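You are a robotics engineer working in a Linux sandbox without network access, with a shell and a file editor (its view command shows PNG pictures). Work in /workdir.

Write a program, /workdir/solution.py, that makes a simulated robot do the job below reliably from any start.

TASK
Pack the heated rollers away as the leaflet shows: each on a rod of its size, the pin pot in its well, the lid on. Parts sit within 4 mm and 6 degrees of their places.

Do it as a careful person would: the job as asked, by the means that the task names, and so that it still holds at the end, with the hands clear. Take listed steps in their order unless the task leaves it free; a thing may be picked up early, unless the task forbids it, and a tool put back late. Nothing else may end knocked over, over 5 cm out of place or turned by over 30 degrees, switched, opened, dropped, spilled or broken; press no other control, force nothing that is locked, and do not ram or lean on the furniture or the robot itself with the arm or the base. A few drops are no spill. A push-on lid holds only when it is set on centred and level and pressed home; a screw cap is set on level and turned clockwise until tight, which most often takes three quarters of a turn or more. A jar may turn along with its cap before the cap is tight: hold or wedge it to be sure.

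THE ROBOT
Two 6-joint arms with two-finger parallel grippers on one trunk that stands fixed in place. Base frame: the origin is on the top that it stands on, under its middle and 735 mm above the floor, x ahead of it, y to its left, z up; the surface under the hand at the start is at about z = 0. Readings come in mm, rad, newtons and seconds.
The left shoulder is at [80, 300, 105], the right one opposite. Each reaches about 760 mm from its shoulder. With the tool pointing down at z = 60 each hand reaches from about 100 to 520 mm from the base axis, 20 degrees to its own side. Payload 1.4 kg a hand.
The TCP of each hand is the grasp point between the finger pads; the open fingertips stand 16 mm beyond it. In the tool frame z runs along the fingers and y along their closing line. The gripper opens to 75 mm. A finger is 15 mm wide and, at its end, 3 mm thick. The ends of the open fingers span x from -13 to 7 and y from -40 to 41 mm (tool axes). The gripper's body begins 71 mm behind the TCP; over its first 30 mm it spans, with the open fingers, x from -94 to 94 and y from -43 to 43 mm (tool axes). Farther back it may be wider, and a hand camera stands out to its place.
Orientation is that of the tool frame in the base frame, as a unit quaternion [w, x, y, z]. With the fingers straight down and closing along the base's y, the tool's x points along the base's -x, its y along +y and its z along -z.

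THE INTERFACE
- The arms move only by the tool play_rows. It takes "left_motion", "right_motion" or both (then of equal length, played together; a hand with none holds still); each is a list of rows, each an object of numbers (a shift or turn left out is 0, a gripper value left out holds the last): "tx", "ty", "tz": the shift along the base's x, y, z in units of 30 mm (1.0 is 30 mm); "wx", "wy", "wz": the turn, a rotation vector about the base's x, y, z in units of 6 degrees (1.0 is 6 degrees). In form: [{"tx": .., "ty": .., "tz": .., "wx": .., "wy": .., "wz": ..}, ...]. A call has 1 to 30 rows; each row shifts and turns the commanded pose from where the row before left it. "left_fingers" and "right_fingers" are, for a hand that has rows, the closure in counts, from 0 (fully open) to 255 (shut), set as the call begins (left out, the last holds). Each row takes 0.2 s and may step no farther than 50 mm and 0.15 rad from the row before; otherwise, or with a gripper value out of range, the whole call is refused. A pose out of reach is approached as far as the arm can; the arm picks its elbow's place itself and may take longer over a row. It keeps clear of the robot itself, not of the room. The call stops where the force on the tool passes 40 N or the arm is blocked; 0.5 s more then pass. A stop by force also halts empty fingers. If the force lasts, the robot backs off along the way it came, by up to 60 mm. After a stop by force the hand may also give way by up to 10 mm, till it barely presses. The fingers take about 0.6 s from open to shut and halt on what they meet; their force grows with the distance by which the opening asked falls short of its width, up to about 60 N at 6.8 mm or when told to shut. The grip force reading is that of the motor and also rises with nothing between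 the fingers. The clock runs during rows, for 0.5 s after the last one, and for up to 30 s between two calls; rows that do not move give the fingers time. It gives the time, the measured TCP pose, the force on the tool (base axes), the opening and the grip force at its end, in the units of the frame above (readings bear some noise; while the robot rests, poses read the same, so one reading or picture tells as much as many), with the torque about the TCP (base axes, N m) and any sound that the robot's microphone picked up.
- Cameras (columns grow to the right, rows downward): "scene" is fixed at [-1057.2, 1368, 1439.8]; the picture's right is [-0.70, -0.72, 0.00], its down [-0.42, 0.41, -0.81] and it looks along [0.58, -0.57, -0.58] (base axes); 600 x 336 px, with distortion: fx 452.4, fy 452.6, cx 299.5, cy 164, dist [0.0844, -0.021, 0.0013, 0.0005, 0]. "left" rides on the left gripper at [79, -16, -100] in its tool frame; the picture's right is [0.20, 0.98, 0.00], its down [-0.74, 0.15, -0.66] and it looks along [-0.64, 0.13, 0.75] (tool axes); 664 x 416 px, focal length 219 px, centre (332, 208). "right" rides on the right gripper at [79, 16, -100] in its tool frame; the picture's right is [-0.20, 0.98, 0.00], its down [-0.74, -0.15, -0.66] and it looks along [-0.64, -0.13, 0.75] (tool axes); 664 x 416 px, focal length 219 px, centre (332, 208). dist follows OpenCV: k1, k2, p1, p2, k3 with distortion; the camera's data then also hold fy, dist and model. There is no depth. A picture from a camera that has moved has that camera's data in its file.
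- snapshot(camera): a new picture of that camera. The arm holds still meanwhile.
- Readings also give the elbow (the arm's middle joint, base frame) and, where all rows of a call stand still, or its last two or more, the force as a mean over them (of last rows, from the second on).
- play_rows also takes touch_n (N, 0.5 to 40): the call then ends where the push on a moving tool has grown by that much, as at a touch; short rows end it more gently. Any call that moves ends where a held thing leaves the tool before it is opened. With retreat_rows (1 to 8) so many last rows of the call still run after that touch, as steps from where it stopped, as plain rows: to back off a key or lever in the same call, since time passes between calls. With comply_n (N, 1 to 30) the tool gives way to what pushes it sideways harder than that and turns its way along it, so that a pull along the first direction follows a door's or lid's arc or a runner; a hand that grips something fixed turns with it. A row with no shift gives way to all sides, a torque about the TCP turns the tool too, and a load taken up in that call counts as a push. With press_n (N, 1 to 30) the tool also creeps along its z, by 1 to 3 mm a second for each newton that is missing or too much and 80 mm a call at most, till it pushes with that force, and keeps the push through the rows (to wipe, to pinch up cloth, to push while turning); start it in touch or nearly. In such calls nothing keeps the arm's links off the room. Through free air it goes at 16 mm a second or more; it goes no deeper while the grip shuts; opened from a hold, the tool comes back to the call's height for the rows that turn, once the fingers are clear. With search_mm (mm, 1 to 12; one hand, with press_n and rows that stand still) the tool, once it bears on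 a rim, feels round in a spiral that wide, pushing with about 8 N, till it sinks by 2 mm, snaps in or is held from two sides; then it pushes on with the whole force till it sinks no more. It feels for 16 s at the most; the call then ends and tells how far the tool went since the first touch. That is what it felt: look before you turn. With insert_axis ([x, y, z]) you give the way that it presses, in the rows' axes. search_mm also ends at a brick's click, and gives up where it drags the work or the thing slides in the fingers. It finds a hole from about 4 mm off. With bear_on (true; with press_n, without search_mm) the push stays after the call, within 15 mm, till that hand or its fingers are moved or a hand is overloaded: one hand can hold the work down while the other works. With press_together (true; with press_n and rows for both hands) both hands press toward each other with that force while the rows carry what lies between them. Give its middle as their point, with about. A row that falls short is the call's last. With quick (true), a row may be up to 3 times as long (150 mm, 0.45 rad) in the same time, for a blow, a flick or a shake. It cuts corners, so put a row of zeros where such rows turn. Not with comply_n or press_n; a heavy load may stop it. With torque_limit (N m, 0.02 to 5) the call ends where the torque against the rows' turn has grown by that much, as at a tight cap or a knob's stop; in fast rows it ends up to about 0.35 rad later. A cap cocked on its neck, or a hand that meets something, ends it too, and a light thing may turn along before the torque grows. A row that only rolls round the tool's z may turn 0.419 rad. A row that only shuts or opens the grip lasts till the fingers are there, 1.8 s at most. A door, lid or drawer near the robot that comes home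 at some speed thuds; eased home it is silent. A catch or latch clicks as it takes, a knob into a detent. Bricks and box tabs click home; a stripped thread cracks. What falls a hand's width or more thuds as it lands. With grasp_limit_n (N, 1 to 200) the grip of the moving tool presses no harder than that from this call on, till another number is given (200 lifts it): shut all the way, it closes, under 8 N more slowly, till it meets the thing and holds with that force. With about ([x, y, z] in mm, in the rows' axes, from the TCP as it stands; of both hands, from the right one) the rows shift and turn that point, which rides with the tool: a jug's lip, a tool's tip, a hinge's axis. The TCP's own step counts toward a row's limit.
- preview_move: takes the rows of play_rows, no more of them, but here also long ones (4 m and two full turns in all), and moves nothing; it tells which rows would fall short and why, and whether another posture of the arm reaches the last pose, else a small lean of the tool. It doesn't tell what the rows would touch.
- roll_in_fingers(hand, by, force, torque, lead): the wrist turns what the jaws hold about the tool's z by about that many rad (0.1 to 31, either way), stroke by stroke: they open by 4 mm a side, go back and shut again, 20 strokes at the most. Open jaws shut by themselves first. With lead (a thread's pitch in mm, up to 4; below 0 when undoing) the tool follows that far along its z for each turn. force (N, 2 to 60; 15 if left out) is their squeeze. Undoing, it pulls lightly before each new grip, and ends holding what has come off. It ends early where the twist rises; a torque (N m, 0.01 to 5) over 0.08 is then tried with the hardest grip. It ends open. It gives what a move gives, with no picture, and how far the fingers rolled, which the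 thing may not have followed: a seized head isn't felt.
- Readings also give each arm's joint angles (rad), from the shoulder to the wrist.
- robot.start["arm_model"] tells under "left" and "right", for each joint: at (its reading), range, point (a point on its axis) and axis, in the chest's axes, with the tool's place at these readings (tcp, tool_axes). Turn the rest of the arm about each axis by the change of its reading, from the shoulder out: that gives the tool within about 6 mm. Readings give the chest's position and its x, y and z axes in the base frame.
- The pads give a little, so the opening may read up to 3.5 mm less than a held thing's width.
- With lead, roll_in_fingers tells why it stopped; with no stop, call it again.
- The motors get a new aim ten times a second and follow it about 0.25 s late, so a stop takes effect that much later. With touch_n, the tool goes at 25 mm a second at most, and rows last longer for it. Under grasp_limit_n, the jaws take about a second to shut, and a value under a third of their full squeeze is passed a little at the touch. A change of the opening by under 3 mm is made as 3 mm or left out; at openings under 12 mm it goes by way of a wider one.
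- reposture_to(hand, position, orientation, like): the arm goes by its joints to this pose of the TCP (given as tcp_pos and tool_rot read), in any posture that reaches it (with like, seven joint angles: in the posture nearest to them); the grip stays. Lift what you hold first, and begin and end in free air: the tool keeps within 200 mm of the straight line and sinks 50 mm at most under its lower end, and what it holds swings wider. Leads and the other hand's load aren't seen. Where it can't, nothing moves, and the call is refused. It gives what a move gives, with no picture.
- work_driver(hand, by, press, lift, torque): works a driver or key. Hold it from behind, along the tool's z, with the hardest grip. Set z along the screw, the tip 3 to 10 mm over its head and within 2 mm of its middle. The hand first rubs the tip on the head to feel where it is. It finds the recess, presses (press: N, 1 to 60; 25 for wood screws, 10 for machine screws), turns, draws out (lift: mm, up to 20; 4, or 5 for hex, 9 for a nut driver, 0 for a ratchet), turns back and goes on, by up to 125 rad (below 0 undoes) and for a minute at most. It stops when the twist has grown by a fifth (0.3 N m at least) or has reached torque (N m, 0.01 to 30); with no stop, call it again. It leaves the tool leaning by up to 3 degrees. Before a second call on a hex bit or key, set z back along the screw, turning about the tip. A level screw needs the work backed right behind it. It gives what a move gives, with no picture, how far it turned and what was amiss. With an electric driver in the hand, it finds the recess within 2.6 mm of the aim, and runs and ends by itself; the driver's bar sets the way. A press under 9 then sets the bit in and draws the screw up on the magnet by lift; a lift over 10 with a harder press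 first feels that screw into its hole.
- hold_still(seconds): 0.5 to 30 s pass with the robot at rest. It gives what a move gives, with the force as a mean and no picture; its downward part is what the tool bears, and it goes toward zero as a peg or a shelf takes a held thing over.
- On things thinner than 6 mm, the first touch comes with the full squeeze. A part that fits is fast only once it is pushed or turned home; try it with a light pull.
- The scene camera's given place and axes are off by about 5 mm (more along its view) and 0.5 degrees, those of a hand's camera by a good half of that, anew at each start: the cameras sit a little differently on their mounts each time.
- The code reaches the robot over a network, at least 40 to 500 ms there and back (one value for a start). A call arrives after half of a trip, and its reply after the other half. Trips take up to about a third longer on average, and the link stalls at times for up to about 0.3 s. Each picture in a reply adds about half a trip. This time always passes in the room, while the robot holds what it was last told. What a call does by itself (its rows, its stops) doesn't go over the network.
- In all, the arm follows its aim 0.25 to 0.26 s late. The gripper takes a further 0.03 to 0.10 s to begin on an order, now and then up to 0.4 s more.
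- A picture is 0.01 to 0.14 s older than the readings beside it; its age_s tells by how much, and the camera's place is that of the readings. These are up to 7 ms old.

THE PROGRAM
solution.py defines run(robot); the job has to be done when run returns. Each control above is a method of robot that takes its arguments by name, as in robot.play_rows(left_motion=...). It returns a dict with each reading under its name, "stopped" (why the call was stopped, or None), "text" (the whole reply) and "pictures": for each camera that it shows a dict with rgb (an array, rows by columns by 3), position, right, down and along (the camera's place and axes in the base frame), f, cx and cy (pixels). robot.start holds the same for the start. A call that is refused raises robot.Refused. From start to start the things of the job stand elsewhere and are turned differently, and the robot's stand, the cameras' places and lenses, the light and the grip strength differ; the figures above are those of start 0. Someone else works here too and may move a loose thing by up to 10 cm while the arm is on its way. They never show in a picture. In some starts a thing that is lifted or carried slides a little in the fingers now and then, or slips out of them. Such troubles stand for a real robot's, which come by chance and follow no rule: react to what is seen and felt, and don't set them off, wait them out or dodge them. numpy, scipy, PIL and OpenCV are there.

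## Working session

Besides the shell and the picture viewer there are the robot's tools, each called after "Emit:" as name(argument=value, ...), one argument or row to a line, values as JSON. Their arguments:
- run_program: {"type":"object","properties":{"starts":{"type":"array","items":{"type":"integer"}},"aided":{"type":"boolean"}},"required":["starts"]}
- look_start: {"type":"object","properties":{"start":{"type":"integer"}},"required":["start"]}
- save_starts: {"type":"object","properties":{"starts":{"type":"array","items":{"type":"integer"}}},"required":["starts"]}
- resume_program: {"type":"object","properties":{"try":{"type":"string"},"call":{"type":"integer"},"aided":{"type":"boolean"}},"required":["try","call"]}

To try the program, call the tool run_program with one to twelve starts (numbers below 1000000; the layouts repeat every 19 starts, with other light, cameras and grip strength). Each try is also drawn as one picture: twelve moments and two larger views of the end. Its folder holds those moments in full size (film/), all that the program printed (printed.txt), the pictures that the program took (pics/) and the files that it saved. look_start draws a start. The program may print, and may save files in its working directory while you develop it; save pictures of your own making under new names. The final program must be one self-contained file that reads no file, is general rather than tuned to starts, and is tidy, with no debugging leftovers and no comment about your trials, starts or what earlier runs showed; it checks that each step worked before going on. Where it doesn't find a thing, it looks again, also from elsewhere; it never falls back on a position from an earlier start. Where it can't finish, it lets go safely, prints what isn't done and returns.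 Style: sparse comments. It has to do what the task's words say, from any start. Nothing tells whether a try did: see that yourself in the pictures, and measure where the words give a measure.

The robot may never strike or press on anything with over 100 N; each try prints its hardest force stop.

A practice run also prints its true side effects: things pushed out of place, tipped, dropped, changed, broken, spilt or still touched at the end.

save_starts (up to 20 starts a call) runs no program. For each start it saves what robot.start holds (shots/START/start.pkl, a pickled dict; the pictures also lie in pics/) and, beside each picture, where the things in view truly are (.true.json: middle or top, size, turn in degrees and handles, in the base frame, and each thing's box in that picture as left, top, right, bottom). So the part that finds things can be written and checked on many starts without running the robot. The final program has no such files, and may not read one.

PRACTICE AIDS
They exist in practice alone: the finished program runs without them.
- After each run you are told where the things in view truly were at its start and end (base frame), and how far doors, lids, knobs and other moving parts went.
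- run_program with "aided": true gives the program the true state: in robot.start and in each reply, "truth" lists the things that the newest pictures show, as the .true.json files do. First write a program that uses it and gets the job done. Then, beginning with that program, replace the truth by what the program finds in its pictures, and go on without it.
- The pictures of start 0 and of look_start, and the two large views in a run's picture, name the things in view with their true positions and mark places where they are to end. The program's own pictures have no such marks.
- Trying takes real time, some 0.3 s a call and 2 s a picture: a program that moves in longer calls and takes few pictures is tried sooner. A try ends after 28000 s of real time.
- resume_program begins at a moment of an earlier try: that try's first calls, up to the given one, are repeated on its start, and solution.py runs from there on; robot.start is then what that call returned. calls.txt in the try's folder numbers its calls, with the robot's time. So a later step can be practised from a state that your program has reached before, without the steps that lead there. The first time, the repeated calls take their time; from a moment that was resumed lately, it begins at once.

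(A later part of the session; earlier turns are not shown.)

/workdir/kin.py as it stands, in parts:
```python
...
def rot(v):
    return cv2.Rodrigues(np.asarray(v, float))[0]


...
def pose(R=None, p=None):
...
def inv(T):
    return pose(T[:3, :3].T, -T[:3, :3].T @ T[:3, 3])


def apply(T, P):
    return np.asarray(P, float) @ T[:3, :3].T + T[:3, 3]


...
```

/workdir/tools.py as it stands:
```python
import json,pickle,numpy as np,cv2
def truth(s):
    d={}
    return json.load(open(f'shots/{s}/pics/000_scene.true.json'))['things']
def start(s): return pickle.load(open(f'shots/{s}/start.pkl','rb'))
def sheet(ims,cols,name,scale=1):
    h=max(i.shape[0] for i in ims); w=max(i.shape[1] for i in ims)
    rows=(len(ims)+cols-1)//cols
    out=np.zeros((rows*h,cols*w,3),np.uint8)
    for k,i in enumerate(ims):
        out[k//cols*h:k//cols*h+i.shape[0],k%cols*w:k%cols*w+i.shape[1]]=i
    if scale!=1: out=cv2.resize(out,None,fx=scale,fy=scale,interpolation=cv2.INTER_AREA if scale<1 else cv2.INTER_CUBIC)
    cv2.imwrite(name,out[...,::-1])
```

Emit:
run_program(
  starts=[4],
  aided=true,
)

```text
start 4: the program ran to its end; ended at 153 s after 98 calls; force stops 0; side effects: none; picture: runs/004_start4/film.png
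truly, at the start (base frame, mm): roller heater middle [296.0, 73.0, 48.0], turned 176.0 degrees; large hair roller middle [408.0, -94.0, 35.0], turned -90.0 degrees; large hair roller middle [276.0, -218.0, 22.0], turned -168.0 degrees; medium hair roller middle [406.0, -230.0, 35.0], turned -90.0 degrees; medium hair roller middle [334.0, -94.0, 35.0], turned -90.0 degrees; small hair roller middle [412.0, -162.0, 35.0], turned -90.0 degrees; small hair roller middle [264.0, -110.0, 17.0], turned -10.0 degrees; hair pin pot middle [344.0, -190.0, 31.0], turned -90.0 degrees; roller heater lid middle [251.0, 468.0, 53.0], turned -154.0 degrees; roller tray middle [338.0, -160.0, 8.0], turned -90.0 degrees; roller leaflet middle [622.0, 88.0, 133.0], turned -89.0 degrees
truly, at the end (base frame, mm): roller heater middle [296.0, 73.0, 48.0], turned 176.0 degrees; large hair roller middle [408.0, -94.0, 35.0], turned -90.0 degrees; large hair roller middle [276.0, -218.0, 22.0], turned -168.0 degrees; medium hair roller middle [406.0, -230.0, 35.0], turned -90.0 degrees; medium hair roller middle [334.0, -94.0, 35.0], turned -90.0 degrees; small hair roller middle [412.0, -162.0, 35.0], turned -90.0 degrees; small hair roller middle [264.0, -110.0, 17.0], turned -10.0 degrees; hair pin pot middle [344.0, -190.0, 31.0], turned -90.0 degrees; roller heater lid middle [251.0, 468.0, 53.0], turned -154.0 degrees; roller tray middle [338.0, -160.0, 8.0], turned -90.0 degrees; roller leaflet middle [622.0, 88.0, 133.0], turned -89.0 degrees
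 1.  -0.9] None [-0.7, 0.3, 0.7] 75.1 0.1 78.8 []
 left [440. 130. 280.] err [ 1.  -1.5  2.1] [-0.5 -0.3 -0.8] None [-2.2, 1.7, -2.9] 75.1 0.0 81.7 []
 left [300. 250. 220.] err [1.4 0.5 0.4] [ 0.1 -0.4  0.9] None [0.4, -1.0, 1.7] 75.1 0.1 84.9 []
 left [300. 250. 220.] err [1.2 0.2 0.2] [ 0.2 -0.4  0.8] None [1.4, -0.9, 1.7] 75.1 0.0 86.8 []
 left [300. 250. 220.] err [1.1 0.  0.1] [ 0.2 -0.3  0.8] None [0.9, -0.8, 0.4] 46.1 0.1 89.5 []
 left [300. 250. 220.] err [1.1 0.4 0. ] [ 0.2 -0.3  0.8] None [0.4, 0.2, 0.0] 28.1 0.2 92.4 []
 left [300. 250. 220.] err [ 0.7 -0.5 -0.3] [ 0.2 -0.3  0.7] None [-0.1, 0.1, -0.3] 0.0 44.7 95.1 []
 left [300. 250. 220.] err [ 0.9  0.4 -0.4] [ 0.2 -0.3  0.7] None [0.5, -0.1, 0.4] 75.1 0.1 98.3 []
 right [ 330. -200.  200.] err [-1.1 -1.  -0.8] [-0.2  0.4  0.4] None [0.1, -0.2, -0.5] 0.0 45.6 101.2 []
 right [ 330. -200.  200.] err [-1.1 -0.9 -1.1] [-0.3  0.4  0.4] None [1.5, 0.5, 2.4] 37.1 0.1 104.0 []
 right [ 330. -200.  200.] err [-0.5 -1.7 -1. ] [-0.1  0.3  0.3] None [1.5, 0.5, 1.3] 75.1 0.0 106.8 []
 right [ 330. -130.  220.] err [0.  0.5 0.3] [ 0.4 -0.1  0.9] None [-2.2, -1.5, -2.4] 75.1 0.1 109.4 []
 left [280.  80. 200.] err [-0.1  2.8 -0.5] [0.7 0.5 0.8] None [-0.5, -0.6, 1.8] 75.1 0.1 113.3 []
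 left [230.  80. 150.] err [-3.6  0.7 -0.8] [ 0.5  0.4 -0.8] None [1.9, 0.5, 1.3] 75.1 0.0 115.7 []
 left [330. 300. 200.] err [ 1.4 -1.4 -0.4] [-0.3 -0.4 -0.9] None [-2.9, -0.3, -2.4] 75.1 0.1 121.0 []
 left [251. 468. 220.] err [ 0.2  0.3 -0.4] [ 0.1 -0.1 -0.3] None [-1.5, -1.1, -1.6] 75.1 0.1 123.6 []
 left [291. 498. 160.] err [-2.7 -0.9  0.2] [-0.1  0.1 -0.1] None [-2.6, -2.5, -0.2] 75.1 0.0 126.0 []
 left [281. 438. 160.] err [ 0.5  2.2 -0.5] [0.3 0.1 0.8] None [2.1, 1.0, 1.8] 75.1 0.0 129.3 []
 left [301. 518. 220.] err [ 0.6 -0.7 -1.1] [-0.3 -0.4 -0.8] None [-2.0, -1.5, -2.2] 75.1 0.0 134.0 []
 right [ 330. -160.  170.] err [ 1.7 -0.9 -0.3] [-0.  -0.3 -0.8] None [-2.4, -1.2, -1.0] 75.1 0.0 136.9 []
 right [ 360. -130.  120.] err [ 0.5 -0.9  1.1] [-0.1  0.1 -0.3] None [-3.2, -3.4, -1.1] 75.1 0.0 139.2 []
 right [ 290. -150.  100.] err [ 0.9  1.4 -0.6] [ 0.1  0.  -0.2] None [3.5, 2.1, -0.1] 75.1 0.1 141.7 []
 right [ 300. -200.  100.] err [-1.2 -2.6 -0.6] [-0.1  0.5  0.8] None [2.4, 0.9, -0.1] 75.1 0.1 145.3 []
 right [ 400. -100.  100.] err [-3.3  0.7 -0.3] [ 0.2  0.9 -0.3] None [-3.1, -2.5, -0.5] 75.1 0.0 149.2 []
 right [ 340. -190.  100.] err [ 1.9  0.9 -0.4] [ 0.4 -0.  -0.4] None [2.9, 0.7, 0.5] 75.1 0.0 151.8 []
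```

```bash
cd /workdir; ls runs/004_start4; head -36 runs/004_start4/printed.txt | cut -c1-150; python3 -c "
from tools import *
L=pickle.load(open('runs/004_start4/log.pkl','rb'))
print([(i,l['tag'],l['hand']) for i,l in enumerate(L)])
print(L[0]['pic'].keys())
sheet([l['pic']['rgb'][::-1,::-1] for l in L if l['tag']=='heater'][:15],3,'v/a.png',0.9)
sheet([l['pic']['rgb'][::-1,::-1] for l in L if l['tag'] in('leaflet','gripper','lid')],3,'v/b.png',0.9)
"
```

```text
calls.txt
film
film.png
log.pkl
pics
printed.txt
solution.py
tiny right [ 398.4 -297.1  130.7] err [ 0.5  0.1 -0.4] [0.  0.2 0. ] None [3.4, 0.6, 1.1] 75.1 0.0 0.9 []
tiny right [ 397.4 -297.1  130.7] err [ 0.4  0.1 -0.8] [0.  0.3 0. ] None [3.3, -1.1, 1.2] 75.1 0.0 2.0 []
tiny right [ 396.4 -297.1  130.7] err [ 0.4  0.5 -0.7] [0.1 0.5 0.1] None [3.5, 0.6, 1.8] 75.1 0.0 3.1 []
tiny right [ 395.4 -297.1  130.7] err [-0.2  0.3 -0.9] [0.1 0.6 0.1] None [3.4, 0.0, 0.8] 75.1 0.1 4.2 []
tiny right [ 394.4 -297.1  130.7] err [-0.7 -0.2  0.1] [0.1 0.5 0. ] None [4.4, 0.3, 1.1] 75.1 0.1 5.3 []
tiny right [ 393.4 -297.1  130.7] err [-0.5  0.  -1.1] [0.1 0.6 0. ] None [4.2, 0.0, 0.9] 75.1 0.1 6.5 []
tiny right [ 393.4 -296.1  130.7] err [-1.  -0.3 -0.6] [0.1 0.6 0.1] None [0.4, 0.4, 0.1] 75.1 0.1 7.6 []
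tiny right [ 393.4 -295.1  130.7] err [-0.7 -0.7 -1.1] [0.  0.5 0.1] None [2.7, 0.1, 1.5] 75.1 0.0 8.8 []
tiny right [ 393.4 -294.1  130.7] err [-0.7 -1.4 -1.1] [0.  0.5 0.2] None [0.1, -0.6, -1.6] 75.1 0.1 9.9 []
tiny right [ 393.4 -293.1  130.7] err [-0.7 -0.7 -0.9] [0.  0.5 0.3] None [3.5, 0.1, 1.2] 75.1 0.0 11.1 []
tiny right [ 393.4 -293.1  131.7] err [-0.7 -0.4 -2. ] [0.  0.5 0.3] None [-1.1, -0.3, -2.5] 75.1 0.0 12.2 []
tiny right [ 393.4 -293.1  132.7] err [ 1.  -0.6 -1.2] [0.1 0.1 0.2] None [-1.6, -0.7, -1.5] 75.1 0.1 13.4 []
tiny right [ 393.4 -293.1  133.7] err [ 1.4 -0.3 -0.3] [-0.  -0.1  0.3] None [-2.1, 0.0, -1.9] 75.1 0.1 14.5 []
tiny right [ 393.4 -293.1  132.7] err [ 0.9 -0.1  0.3] [-0.  -0.   0.3] None [1.6, -0.9, 1.1] 75.1 0.2 15.8 []
tiny right [ 393.4 -293.1  131.7] err [-0.3 -0.4  0. ] [0.1 0.2 0.2] None [1.9, -0.1, 0.2] 75.1 0.0 16.9 []
tiny right [ 393.4 -293.1  130.7] err [-0.1 -0.7  0.6] [0.1 0.2 0.2] None [1.1, 0.1, 0.1] 75.1 0.1 18.1 []
 left [330. 380. 200.] err [-2.  -1.9 -1. ] [-0.6  0.8  0.1] None [2.9, 0.5, 1.2] 75.1 0.1 20.2 []
 right [ 380. -200.  190.] err [-1.8  0.8 -0.6] [ 0.2  0.9 -0.3] None [3.0, 0.9, 2.0] 75.1 0.0 22.4 []
 right [296.  73. 200.] err [-1.   0.   2.3] [ 0.6  0.  -0. ] None [-2.4, -3.9, -3.1] 75.1 0.1 25.7 []
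 right [356.  93. 170.] err [0.4 1.5 2.4] [ 0.7 -0.1 -0.1] None [-0.9, -0.3, 0.4] 75.1 0.0 28.0 []
 right [236.  73. 150.] err [-0.1 -0.6 -3. ] [-0.5  0.7 -0.1] None [2.1, 4.4, 1.2] 75.1 0.1 30.8 []
 right [296. 123. 150.] err [ 0.3 -4.6  0.4] [-0.8  0.1 -0.7] None [-2.6, -2.9, -1.0] 75.1 0.1 33.5 []
 right [256.  33. 140.] err [-0.1  2.1 -0.7] [0.4 0.1 0.7] None [1.6, 1.9, 1.3] 75.1 0.0 37.3 []
 right [376. 133. 140.] err [-4.5 -2.3  0.4] [0.1 0.8 0. ] None [-2.2, -3.6, -2.0] 75.1 0.1 40.2 []
 right [206. 133. 130.] err [1.  1.  1.2] [ 0.3 -0.4 -0.6] None [-1.5, -3.0, -1.0] 75.1 0.1 44.5 []
UNREACHABLE [326.  73. 120.] [9.51061409e-01 8.90175320e-01 5.43048760e-01 1.53376107e+00
 1.57072233e+00 3.95416234e-05]
 right [ 330. -200.  200.] err [-1.4 -1.1 -0.9] [-0.3  0.6  0.6] None [2.4, 1.0, 1.3] 75.1 0.0 49.3 []
 left [296.  23. 220.] err [ 0.3 -2.7  1.5] [-0.7  0.   0.2] None [-2.0, 2.1, -2.8] 75.1 0.1 53.4 []
 left [296.  73. 160.] err [-0.2 -2.7  0.7] [-0.5 -0.1  0. ] None [0.5, -1.0, 2.2] 75.1 0.0 55.7 []
 left [356.  53. 170.] err [-3.  -0.5  0.8] [ 0.1  0.5 -0. ] None [-4.1, 2.2, -2.0] 75.1 0.1 58.2 []
 left [236.  73. 150.] err [ 0.8 -2.8 -0.2] [-0.3  0.2  0.4] None [2.2, -2.1, 0.9] 75.1 0.1 61.0 []
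 left [296.  13. 150.] err [-2.1  0.   1.7] [-0.2  0.6 -0.8] None [-2.0, 3.4, -1.8] 75.1 0.0 63.6 []
 left [336.  -7. 140.] err [1.1 0.1 1.7] [-0.1 -0.6  1. ] None [-3.1, 4.4, -1.8] 75.1 0.0 67.1 []
 left [206.  13. 130.] err [-1.6  1.1 -1. ] [ 0.2  0.8 -0.7] None [2.7, -3.6, 1.4] 75.1 0.1 70.6 []
 left [326.  73. 120.] err [-2.6 -1.8 -0.9] [-0.3 -0.1  0.7] None [-2.5, 2.8, -1.3] 75.1 0.1 73.4 []
[(0, 'heater', 'right'), (1, 'heater', 'right'), (2, 'heater', 'right'), (3, 'heater', 'right'), (4, 'heater', 'right'), (5, 'heater', 'right'), (6, 'heater', 'right'), (7, 'heater', 'left'), (8, 'heater', 'left'), (9, 'heater', 'left'), (10, 'heater', 'left'), (11, 'heater', 'left'), (12, 'heater', 'left'), (13, 'heater', 'left'), (14, 'heater', 'left'), (15, 'leaflet', 'left'), (16, 'leaflet', 'left'), (17, 'fingers', 'left'), (18, 'fingers', 'left'), (19, 'fingers', 'left'), (20, 'fingers', 'left'), (21, 'fingers', 'left'), (22, 'fingers', 'right'), (23, 'fingers', 'right'), (24, 'fingers', 'right'), (25, 'gripper', 'left'), (26, 'gripper', 'left'), (27, 'gripper', 'right'), (28, 'lid', 'left'), (29, 'lid', 'left'), (30, 'lid', 'left'), (31, 'lid', 'left'), (32, 'tray', 'right'), (33, 'tray', 'right'), (34, 'tray', 'right'), (35, 'tray', 'right'), (36, 'tray', 'right'), (37, 'tray', 'right')]
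dict_keys(['position', 'right', 'down', 'along', 'f', 'cx', 'cy', 'age_s', 'rgb'])
```

View /workdir/v/a.png

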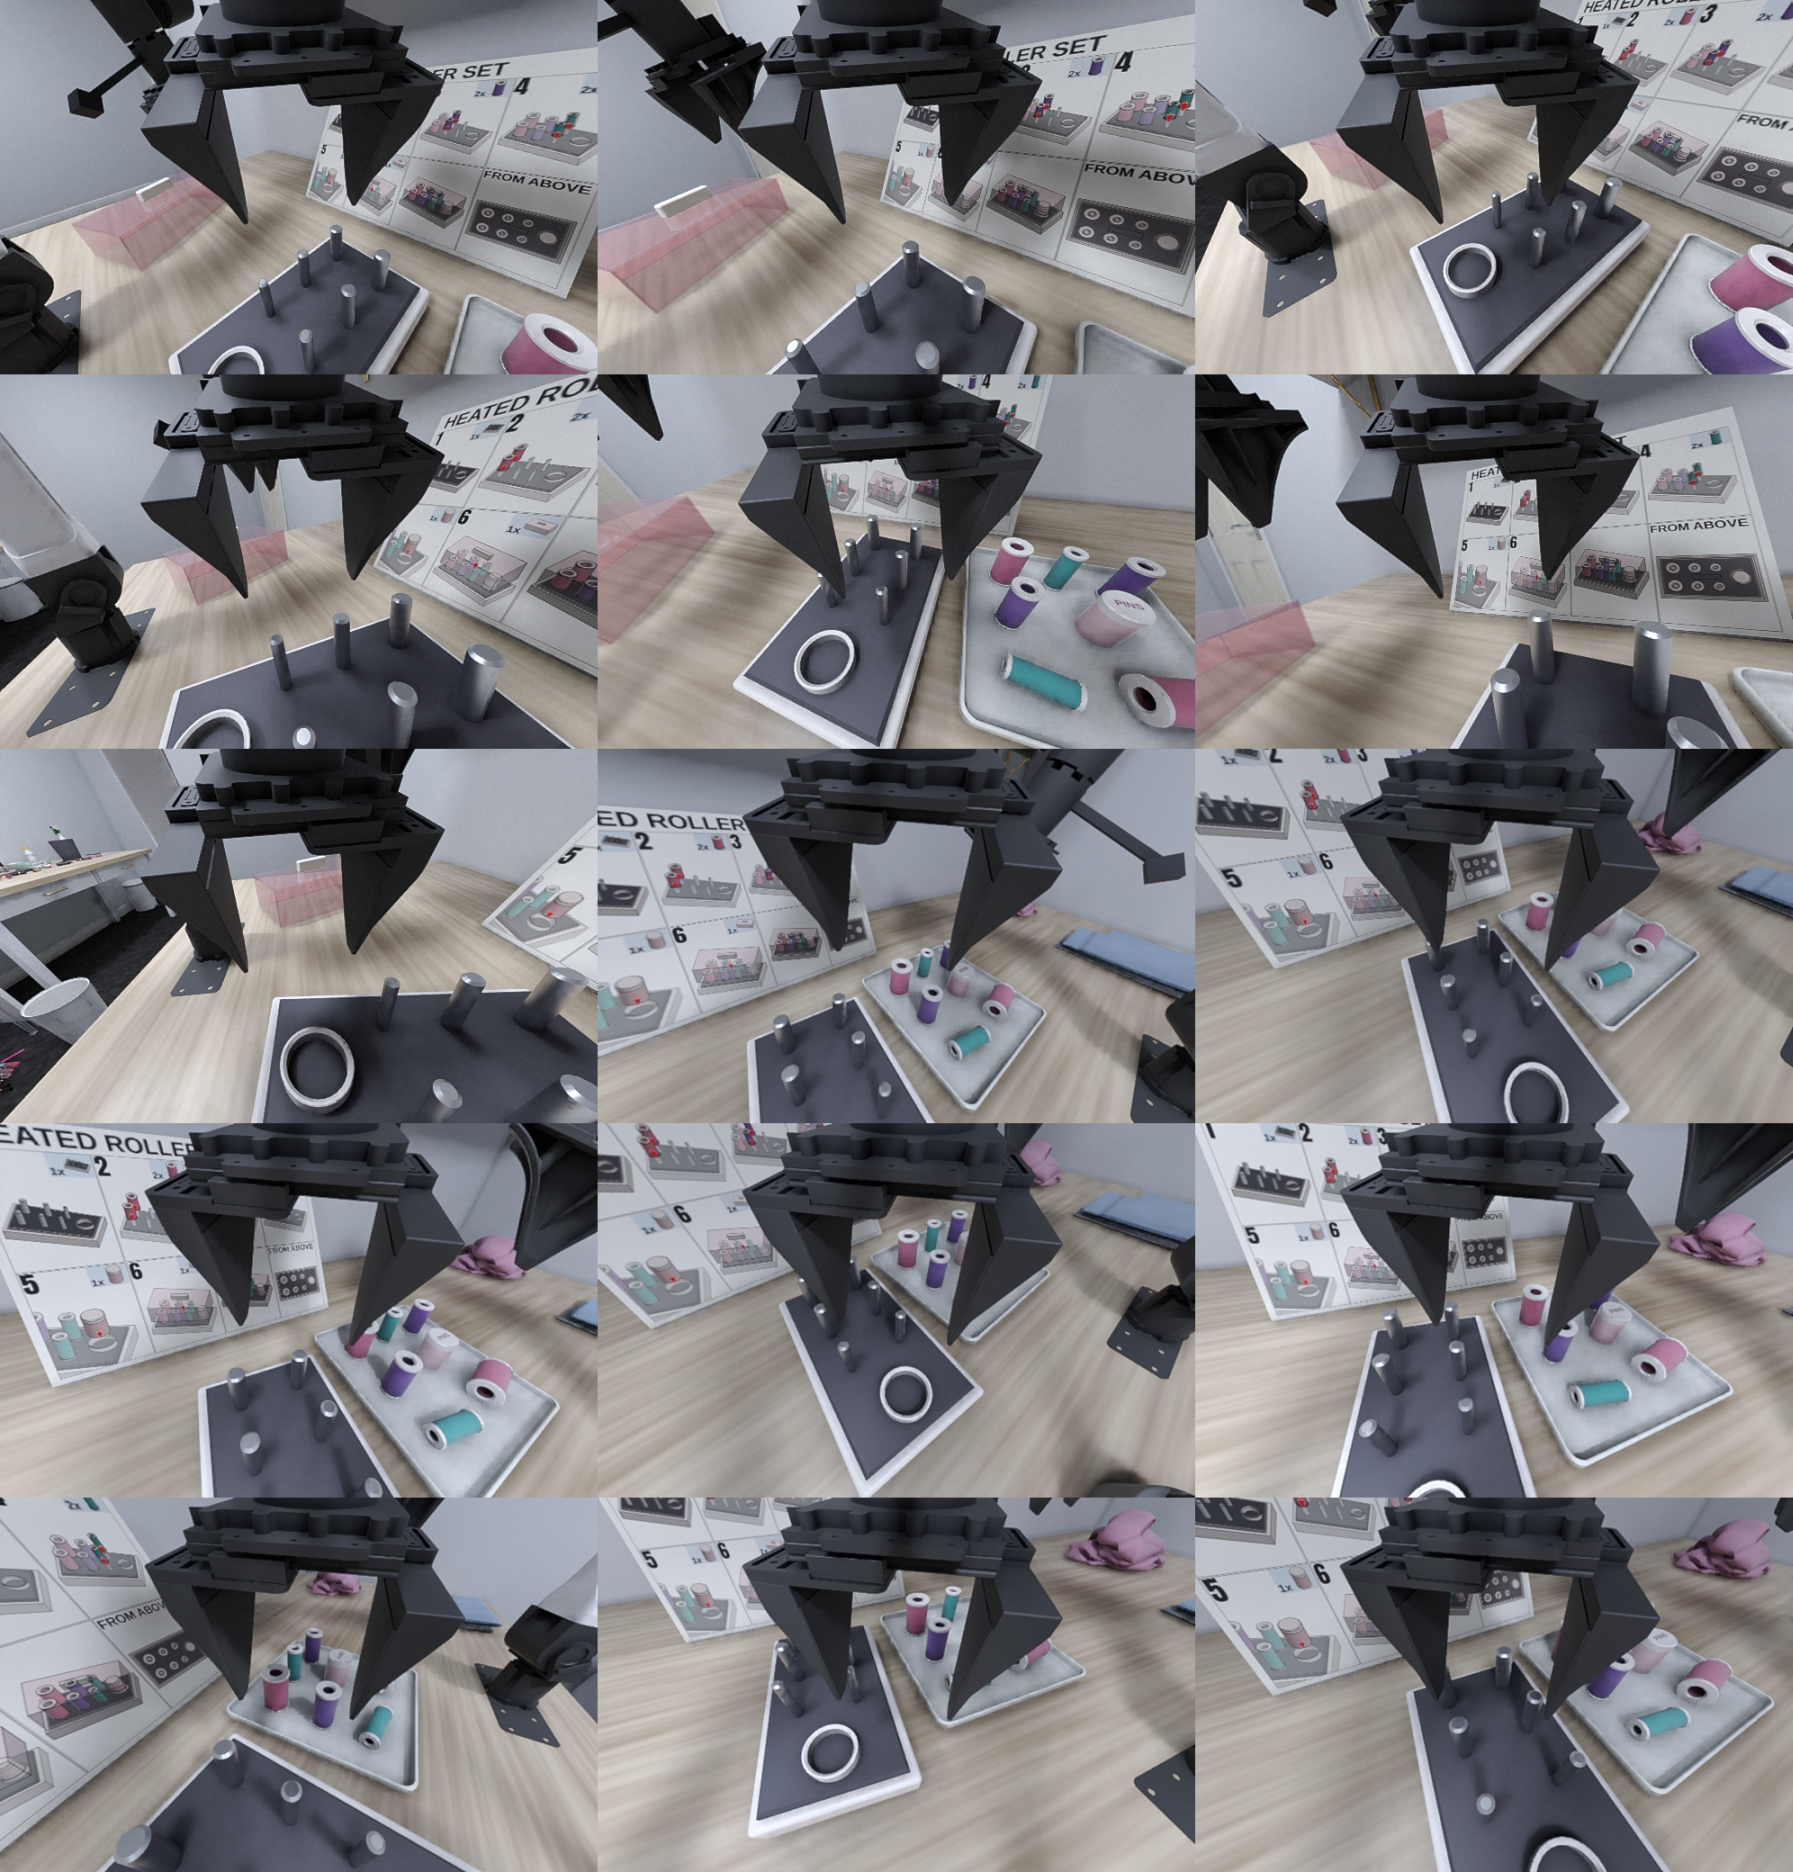

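View /workdir/v/b.png

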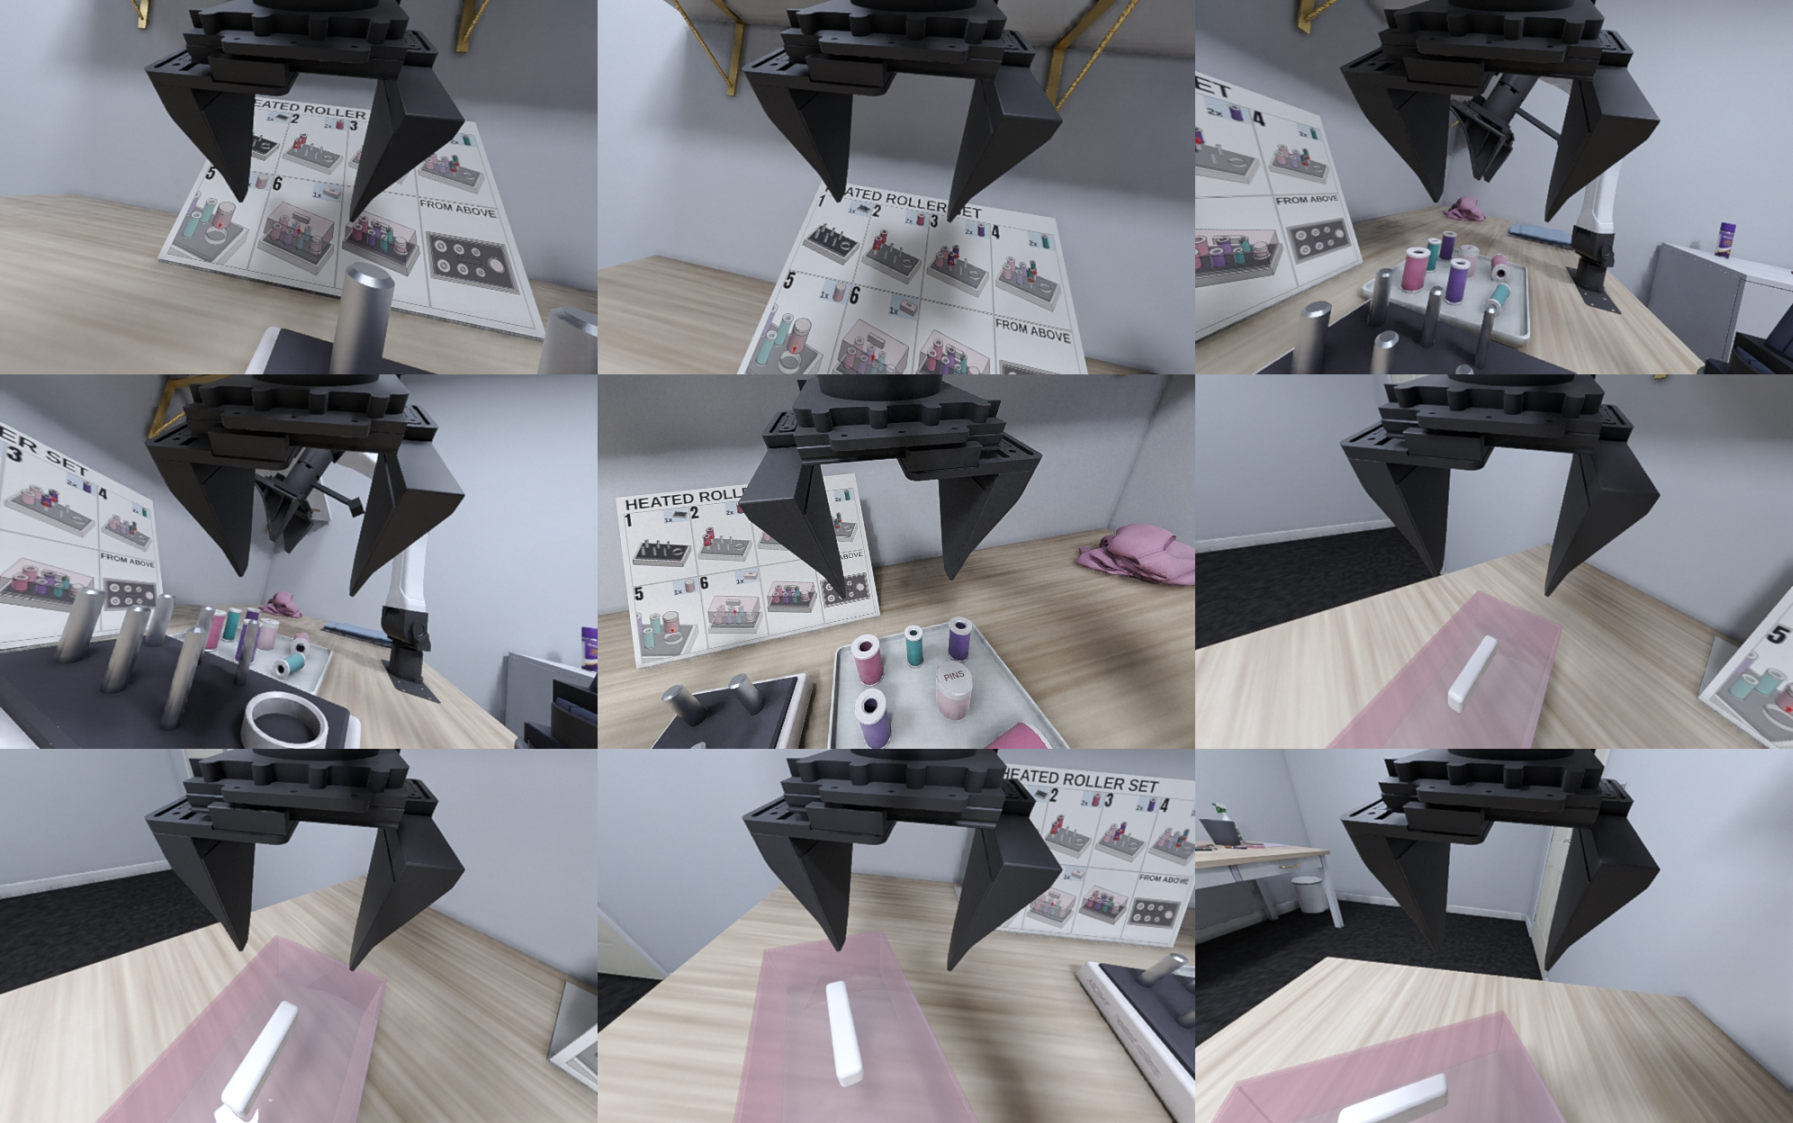

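```bash
cd /workdir; cat >> tools.py <<'E'
from kin import *
def camT(p):
    u,_,vt=np.linalg.svd(np.array([p['right'],p['down'],p['along']]).T)
    return pose(u@vt,p['position'])
def proj(p,P,T=None):
    T=camT(p) if T is None else T
    c=apply(inv(T),P); x=c[...,0]/c[...,2]; y=c[...,1]/c[...,2]
    if 'dist' in p:
        k1,k2,p1,p2,k3=p['dist']; r=x*x+y*y; g=1+r*(k1+r*(k2+r*k3))
        x,y=x*g+2*p1*x*y+p2*(r+2*x*x),y*g+p1*(r+2*y*y)+2*p2*x*y
    return np.stack([x*p['f']+p['cx'],y*p.get('fy',p['f'])+p['cy']],-1)
def ortho(p,T,z,w,h,s,camera=None):
    X,Y=np.meshgrid(np.arange(-w,w,1/s),np.arange(h,-h,-1/s))
    uv=proj(p,apply(T,np.stack([X,Y,0*X+z],-1)),camera).astype(np.float32)
    im=cv2.remap(p['rgb'],uv[...,0],uv[...,1],cv2.INTER_CUBIC)
    for x in range(-w//20*20,w,20):
        im[::4,int((x+w)*s)%im.shape[1]]=(255,255,0) if x else (255,0,0)
    for y in range(-h//20*20,h,20):
        im[int((h-y)*s)%im.shape[0],::4]=(255,255,0) if y else (255,0,0)
    return im
def zoom(im,x0,y0,x1,y1,s,grid=20):
    o=cv2.resize(np.ascontiguousarray(im[y0:y1,x0:x1]),None,fx=s,fy=s,interpolation=cv2.INTER_CUBIC)
    if grid:
        for x in range((x0//grid+1)*grid,x1,grid):
            o[::6,int((x-x0+.5)*s)]=(255,255,0); cv2.putText(o,str(x),(int((x-x0)*s),10),0,.35,(255,0,0),1)
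        for y in range((y0//grid+1)*grid,y1,grid):
            o[int((y-y0+.5)*s),::6]=(255,255,0); cv2.putText(o,str(y),(0,int((y-y0)*s)),0,.35,(255,0,0),1)
    return o
E
python3 -c "
from tools import *
ims=[]
for s in [4,18]:
    p=start(s)['pictures']['scene'];t=truth(s)[0]
    T=pose(rot([0,0,np.radians(t['yaw'])]),t['centre'][:2]+[0])
    ims+=[ortho(p,T,z,140,90,2.5) for z in (40,96)]
sheet(ims,2,'v/a.png')
L=pickle.load(open('runs/004_start4/log.pkl','rb'))
sheet([zoom(L[4]['pic']['rgb'],260,0,540,280,3),zoom(L[26]['pic']['rgb'],260,0,664,280,2.5)],2,'v/b.png')
"
```

```text
(no output)
```

View /workdir/v/a.png

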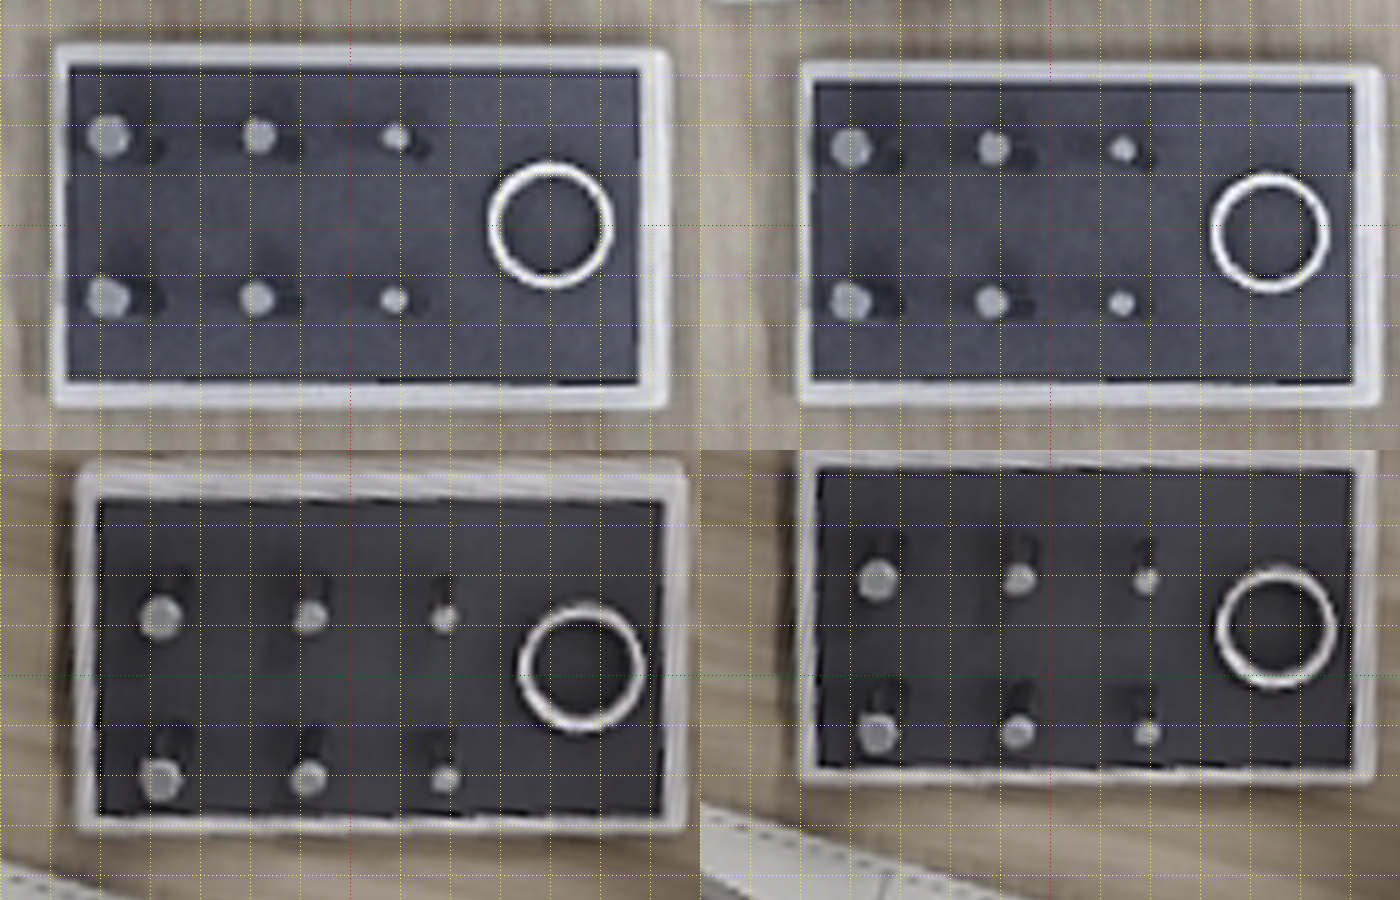

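View /workdir/v/b.png

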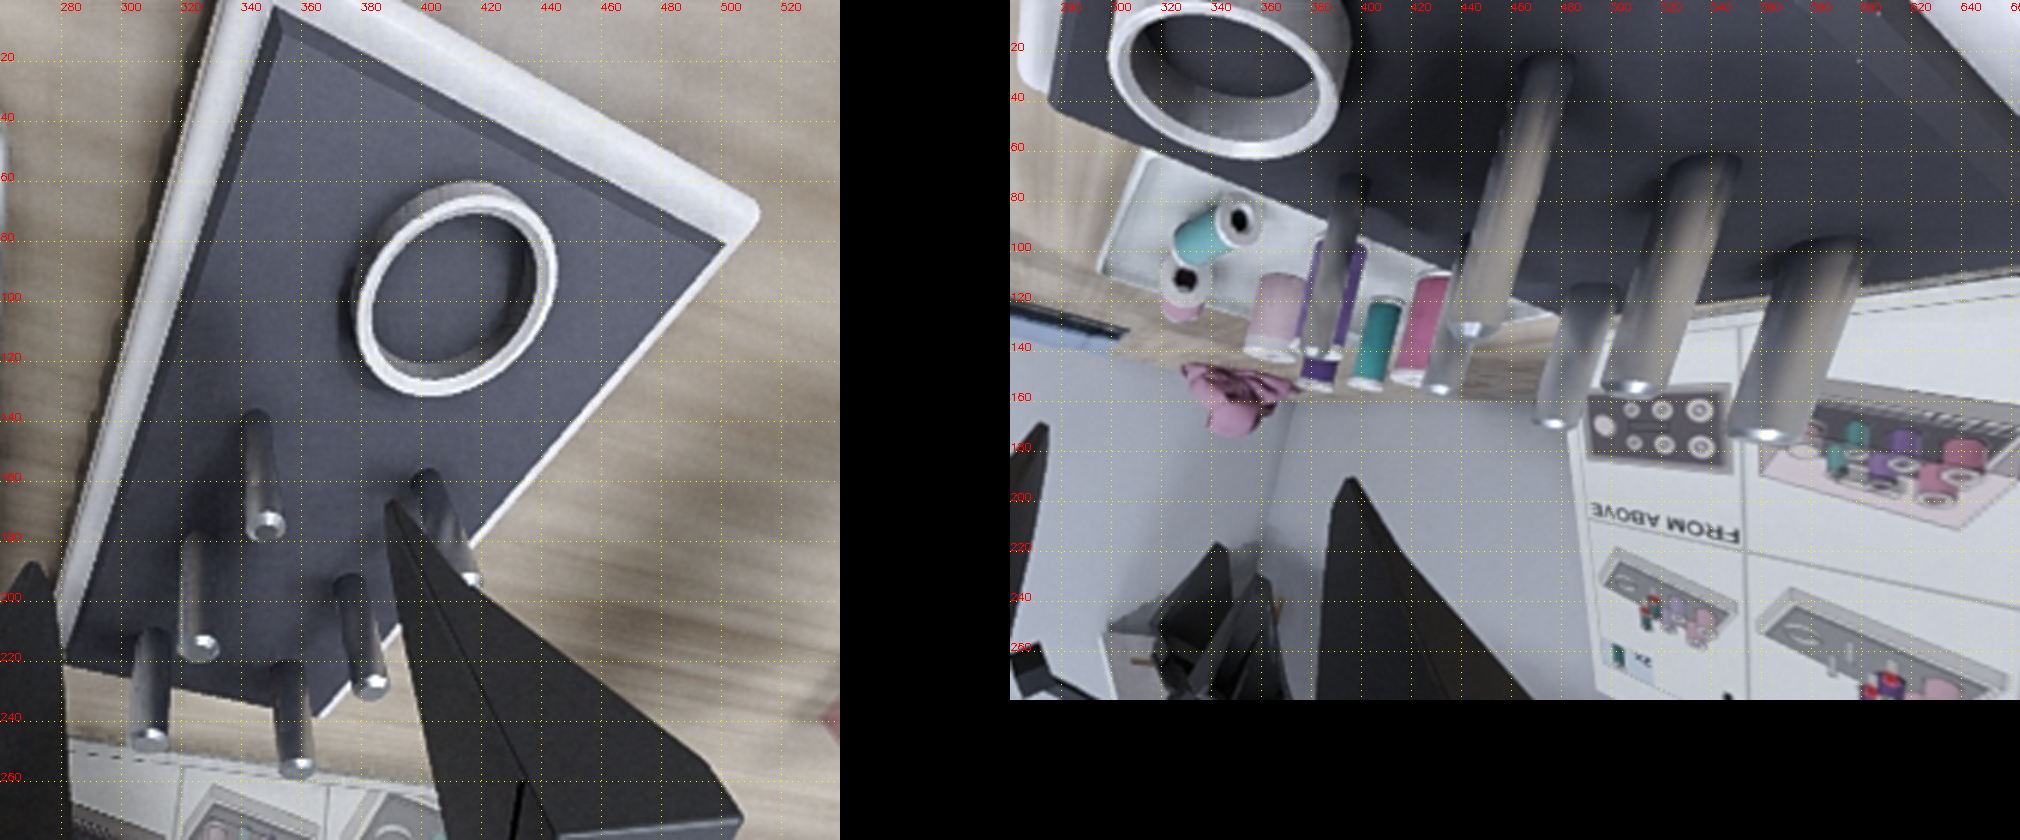

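```bash
cd /workdir; python3 -c "
from tools import *
L=pickle.load(open('runs/004_start4/log.pkl','rb'))
g=lambda i:(255*(L[i]['pic']['rgb']/255.)**0.55).astype(np.uint8)
sheet([zoom(g(i),130,150,520,416,2.3) for i in (17,20,24,22)],2,'v/a.png')
print([L[i]['width'] for i in (17,20,24,22)])
for i in (17,24): print((inv(L[i]['T'])@camT(L[i]['pic'])).round(4))
sheet([L[i]['pic']['rgb'][::-1,::-1] for i in (33,34,35,37)],2,'v/b.png',1.25)
"
```

```text
[75.1, 0.0, 75.1, 0.0]
[[ 2.029000e-01 -7.392000e-01 -6.422000e-01  7.847100e+01]
 [ 9.792000e-01  1.525000e-01  1.338000e-01 -1.505500e+01]
 [-9.000000e-04 -6.560000e-01  7.548000e-01 -1.004075e+02]
 [ 0.000000e+00  0.000000e+00  0.000000e+00  1.000000e+00]]
[[-2.039000e-01 -7.391000e-01 -6.420000e-01  7.893520e+01]
 [ 9.790000e-01 -1.551000e-01 -1.323000e-01  1.541580e+01]
 [-1.800000e-03 -6.555000e-01  7.552000e-01 -1.004826e+02]
 [ 0.000000e+00  0.000000e+00  0.000000e+00  1.000000e+00]]
```

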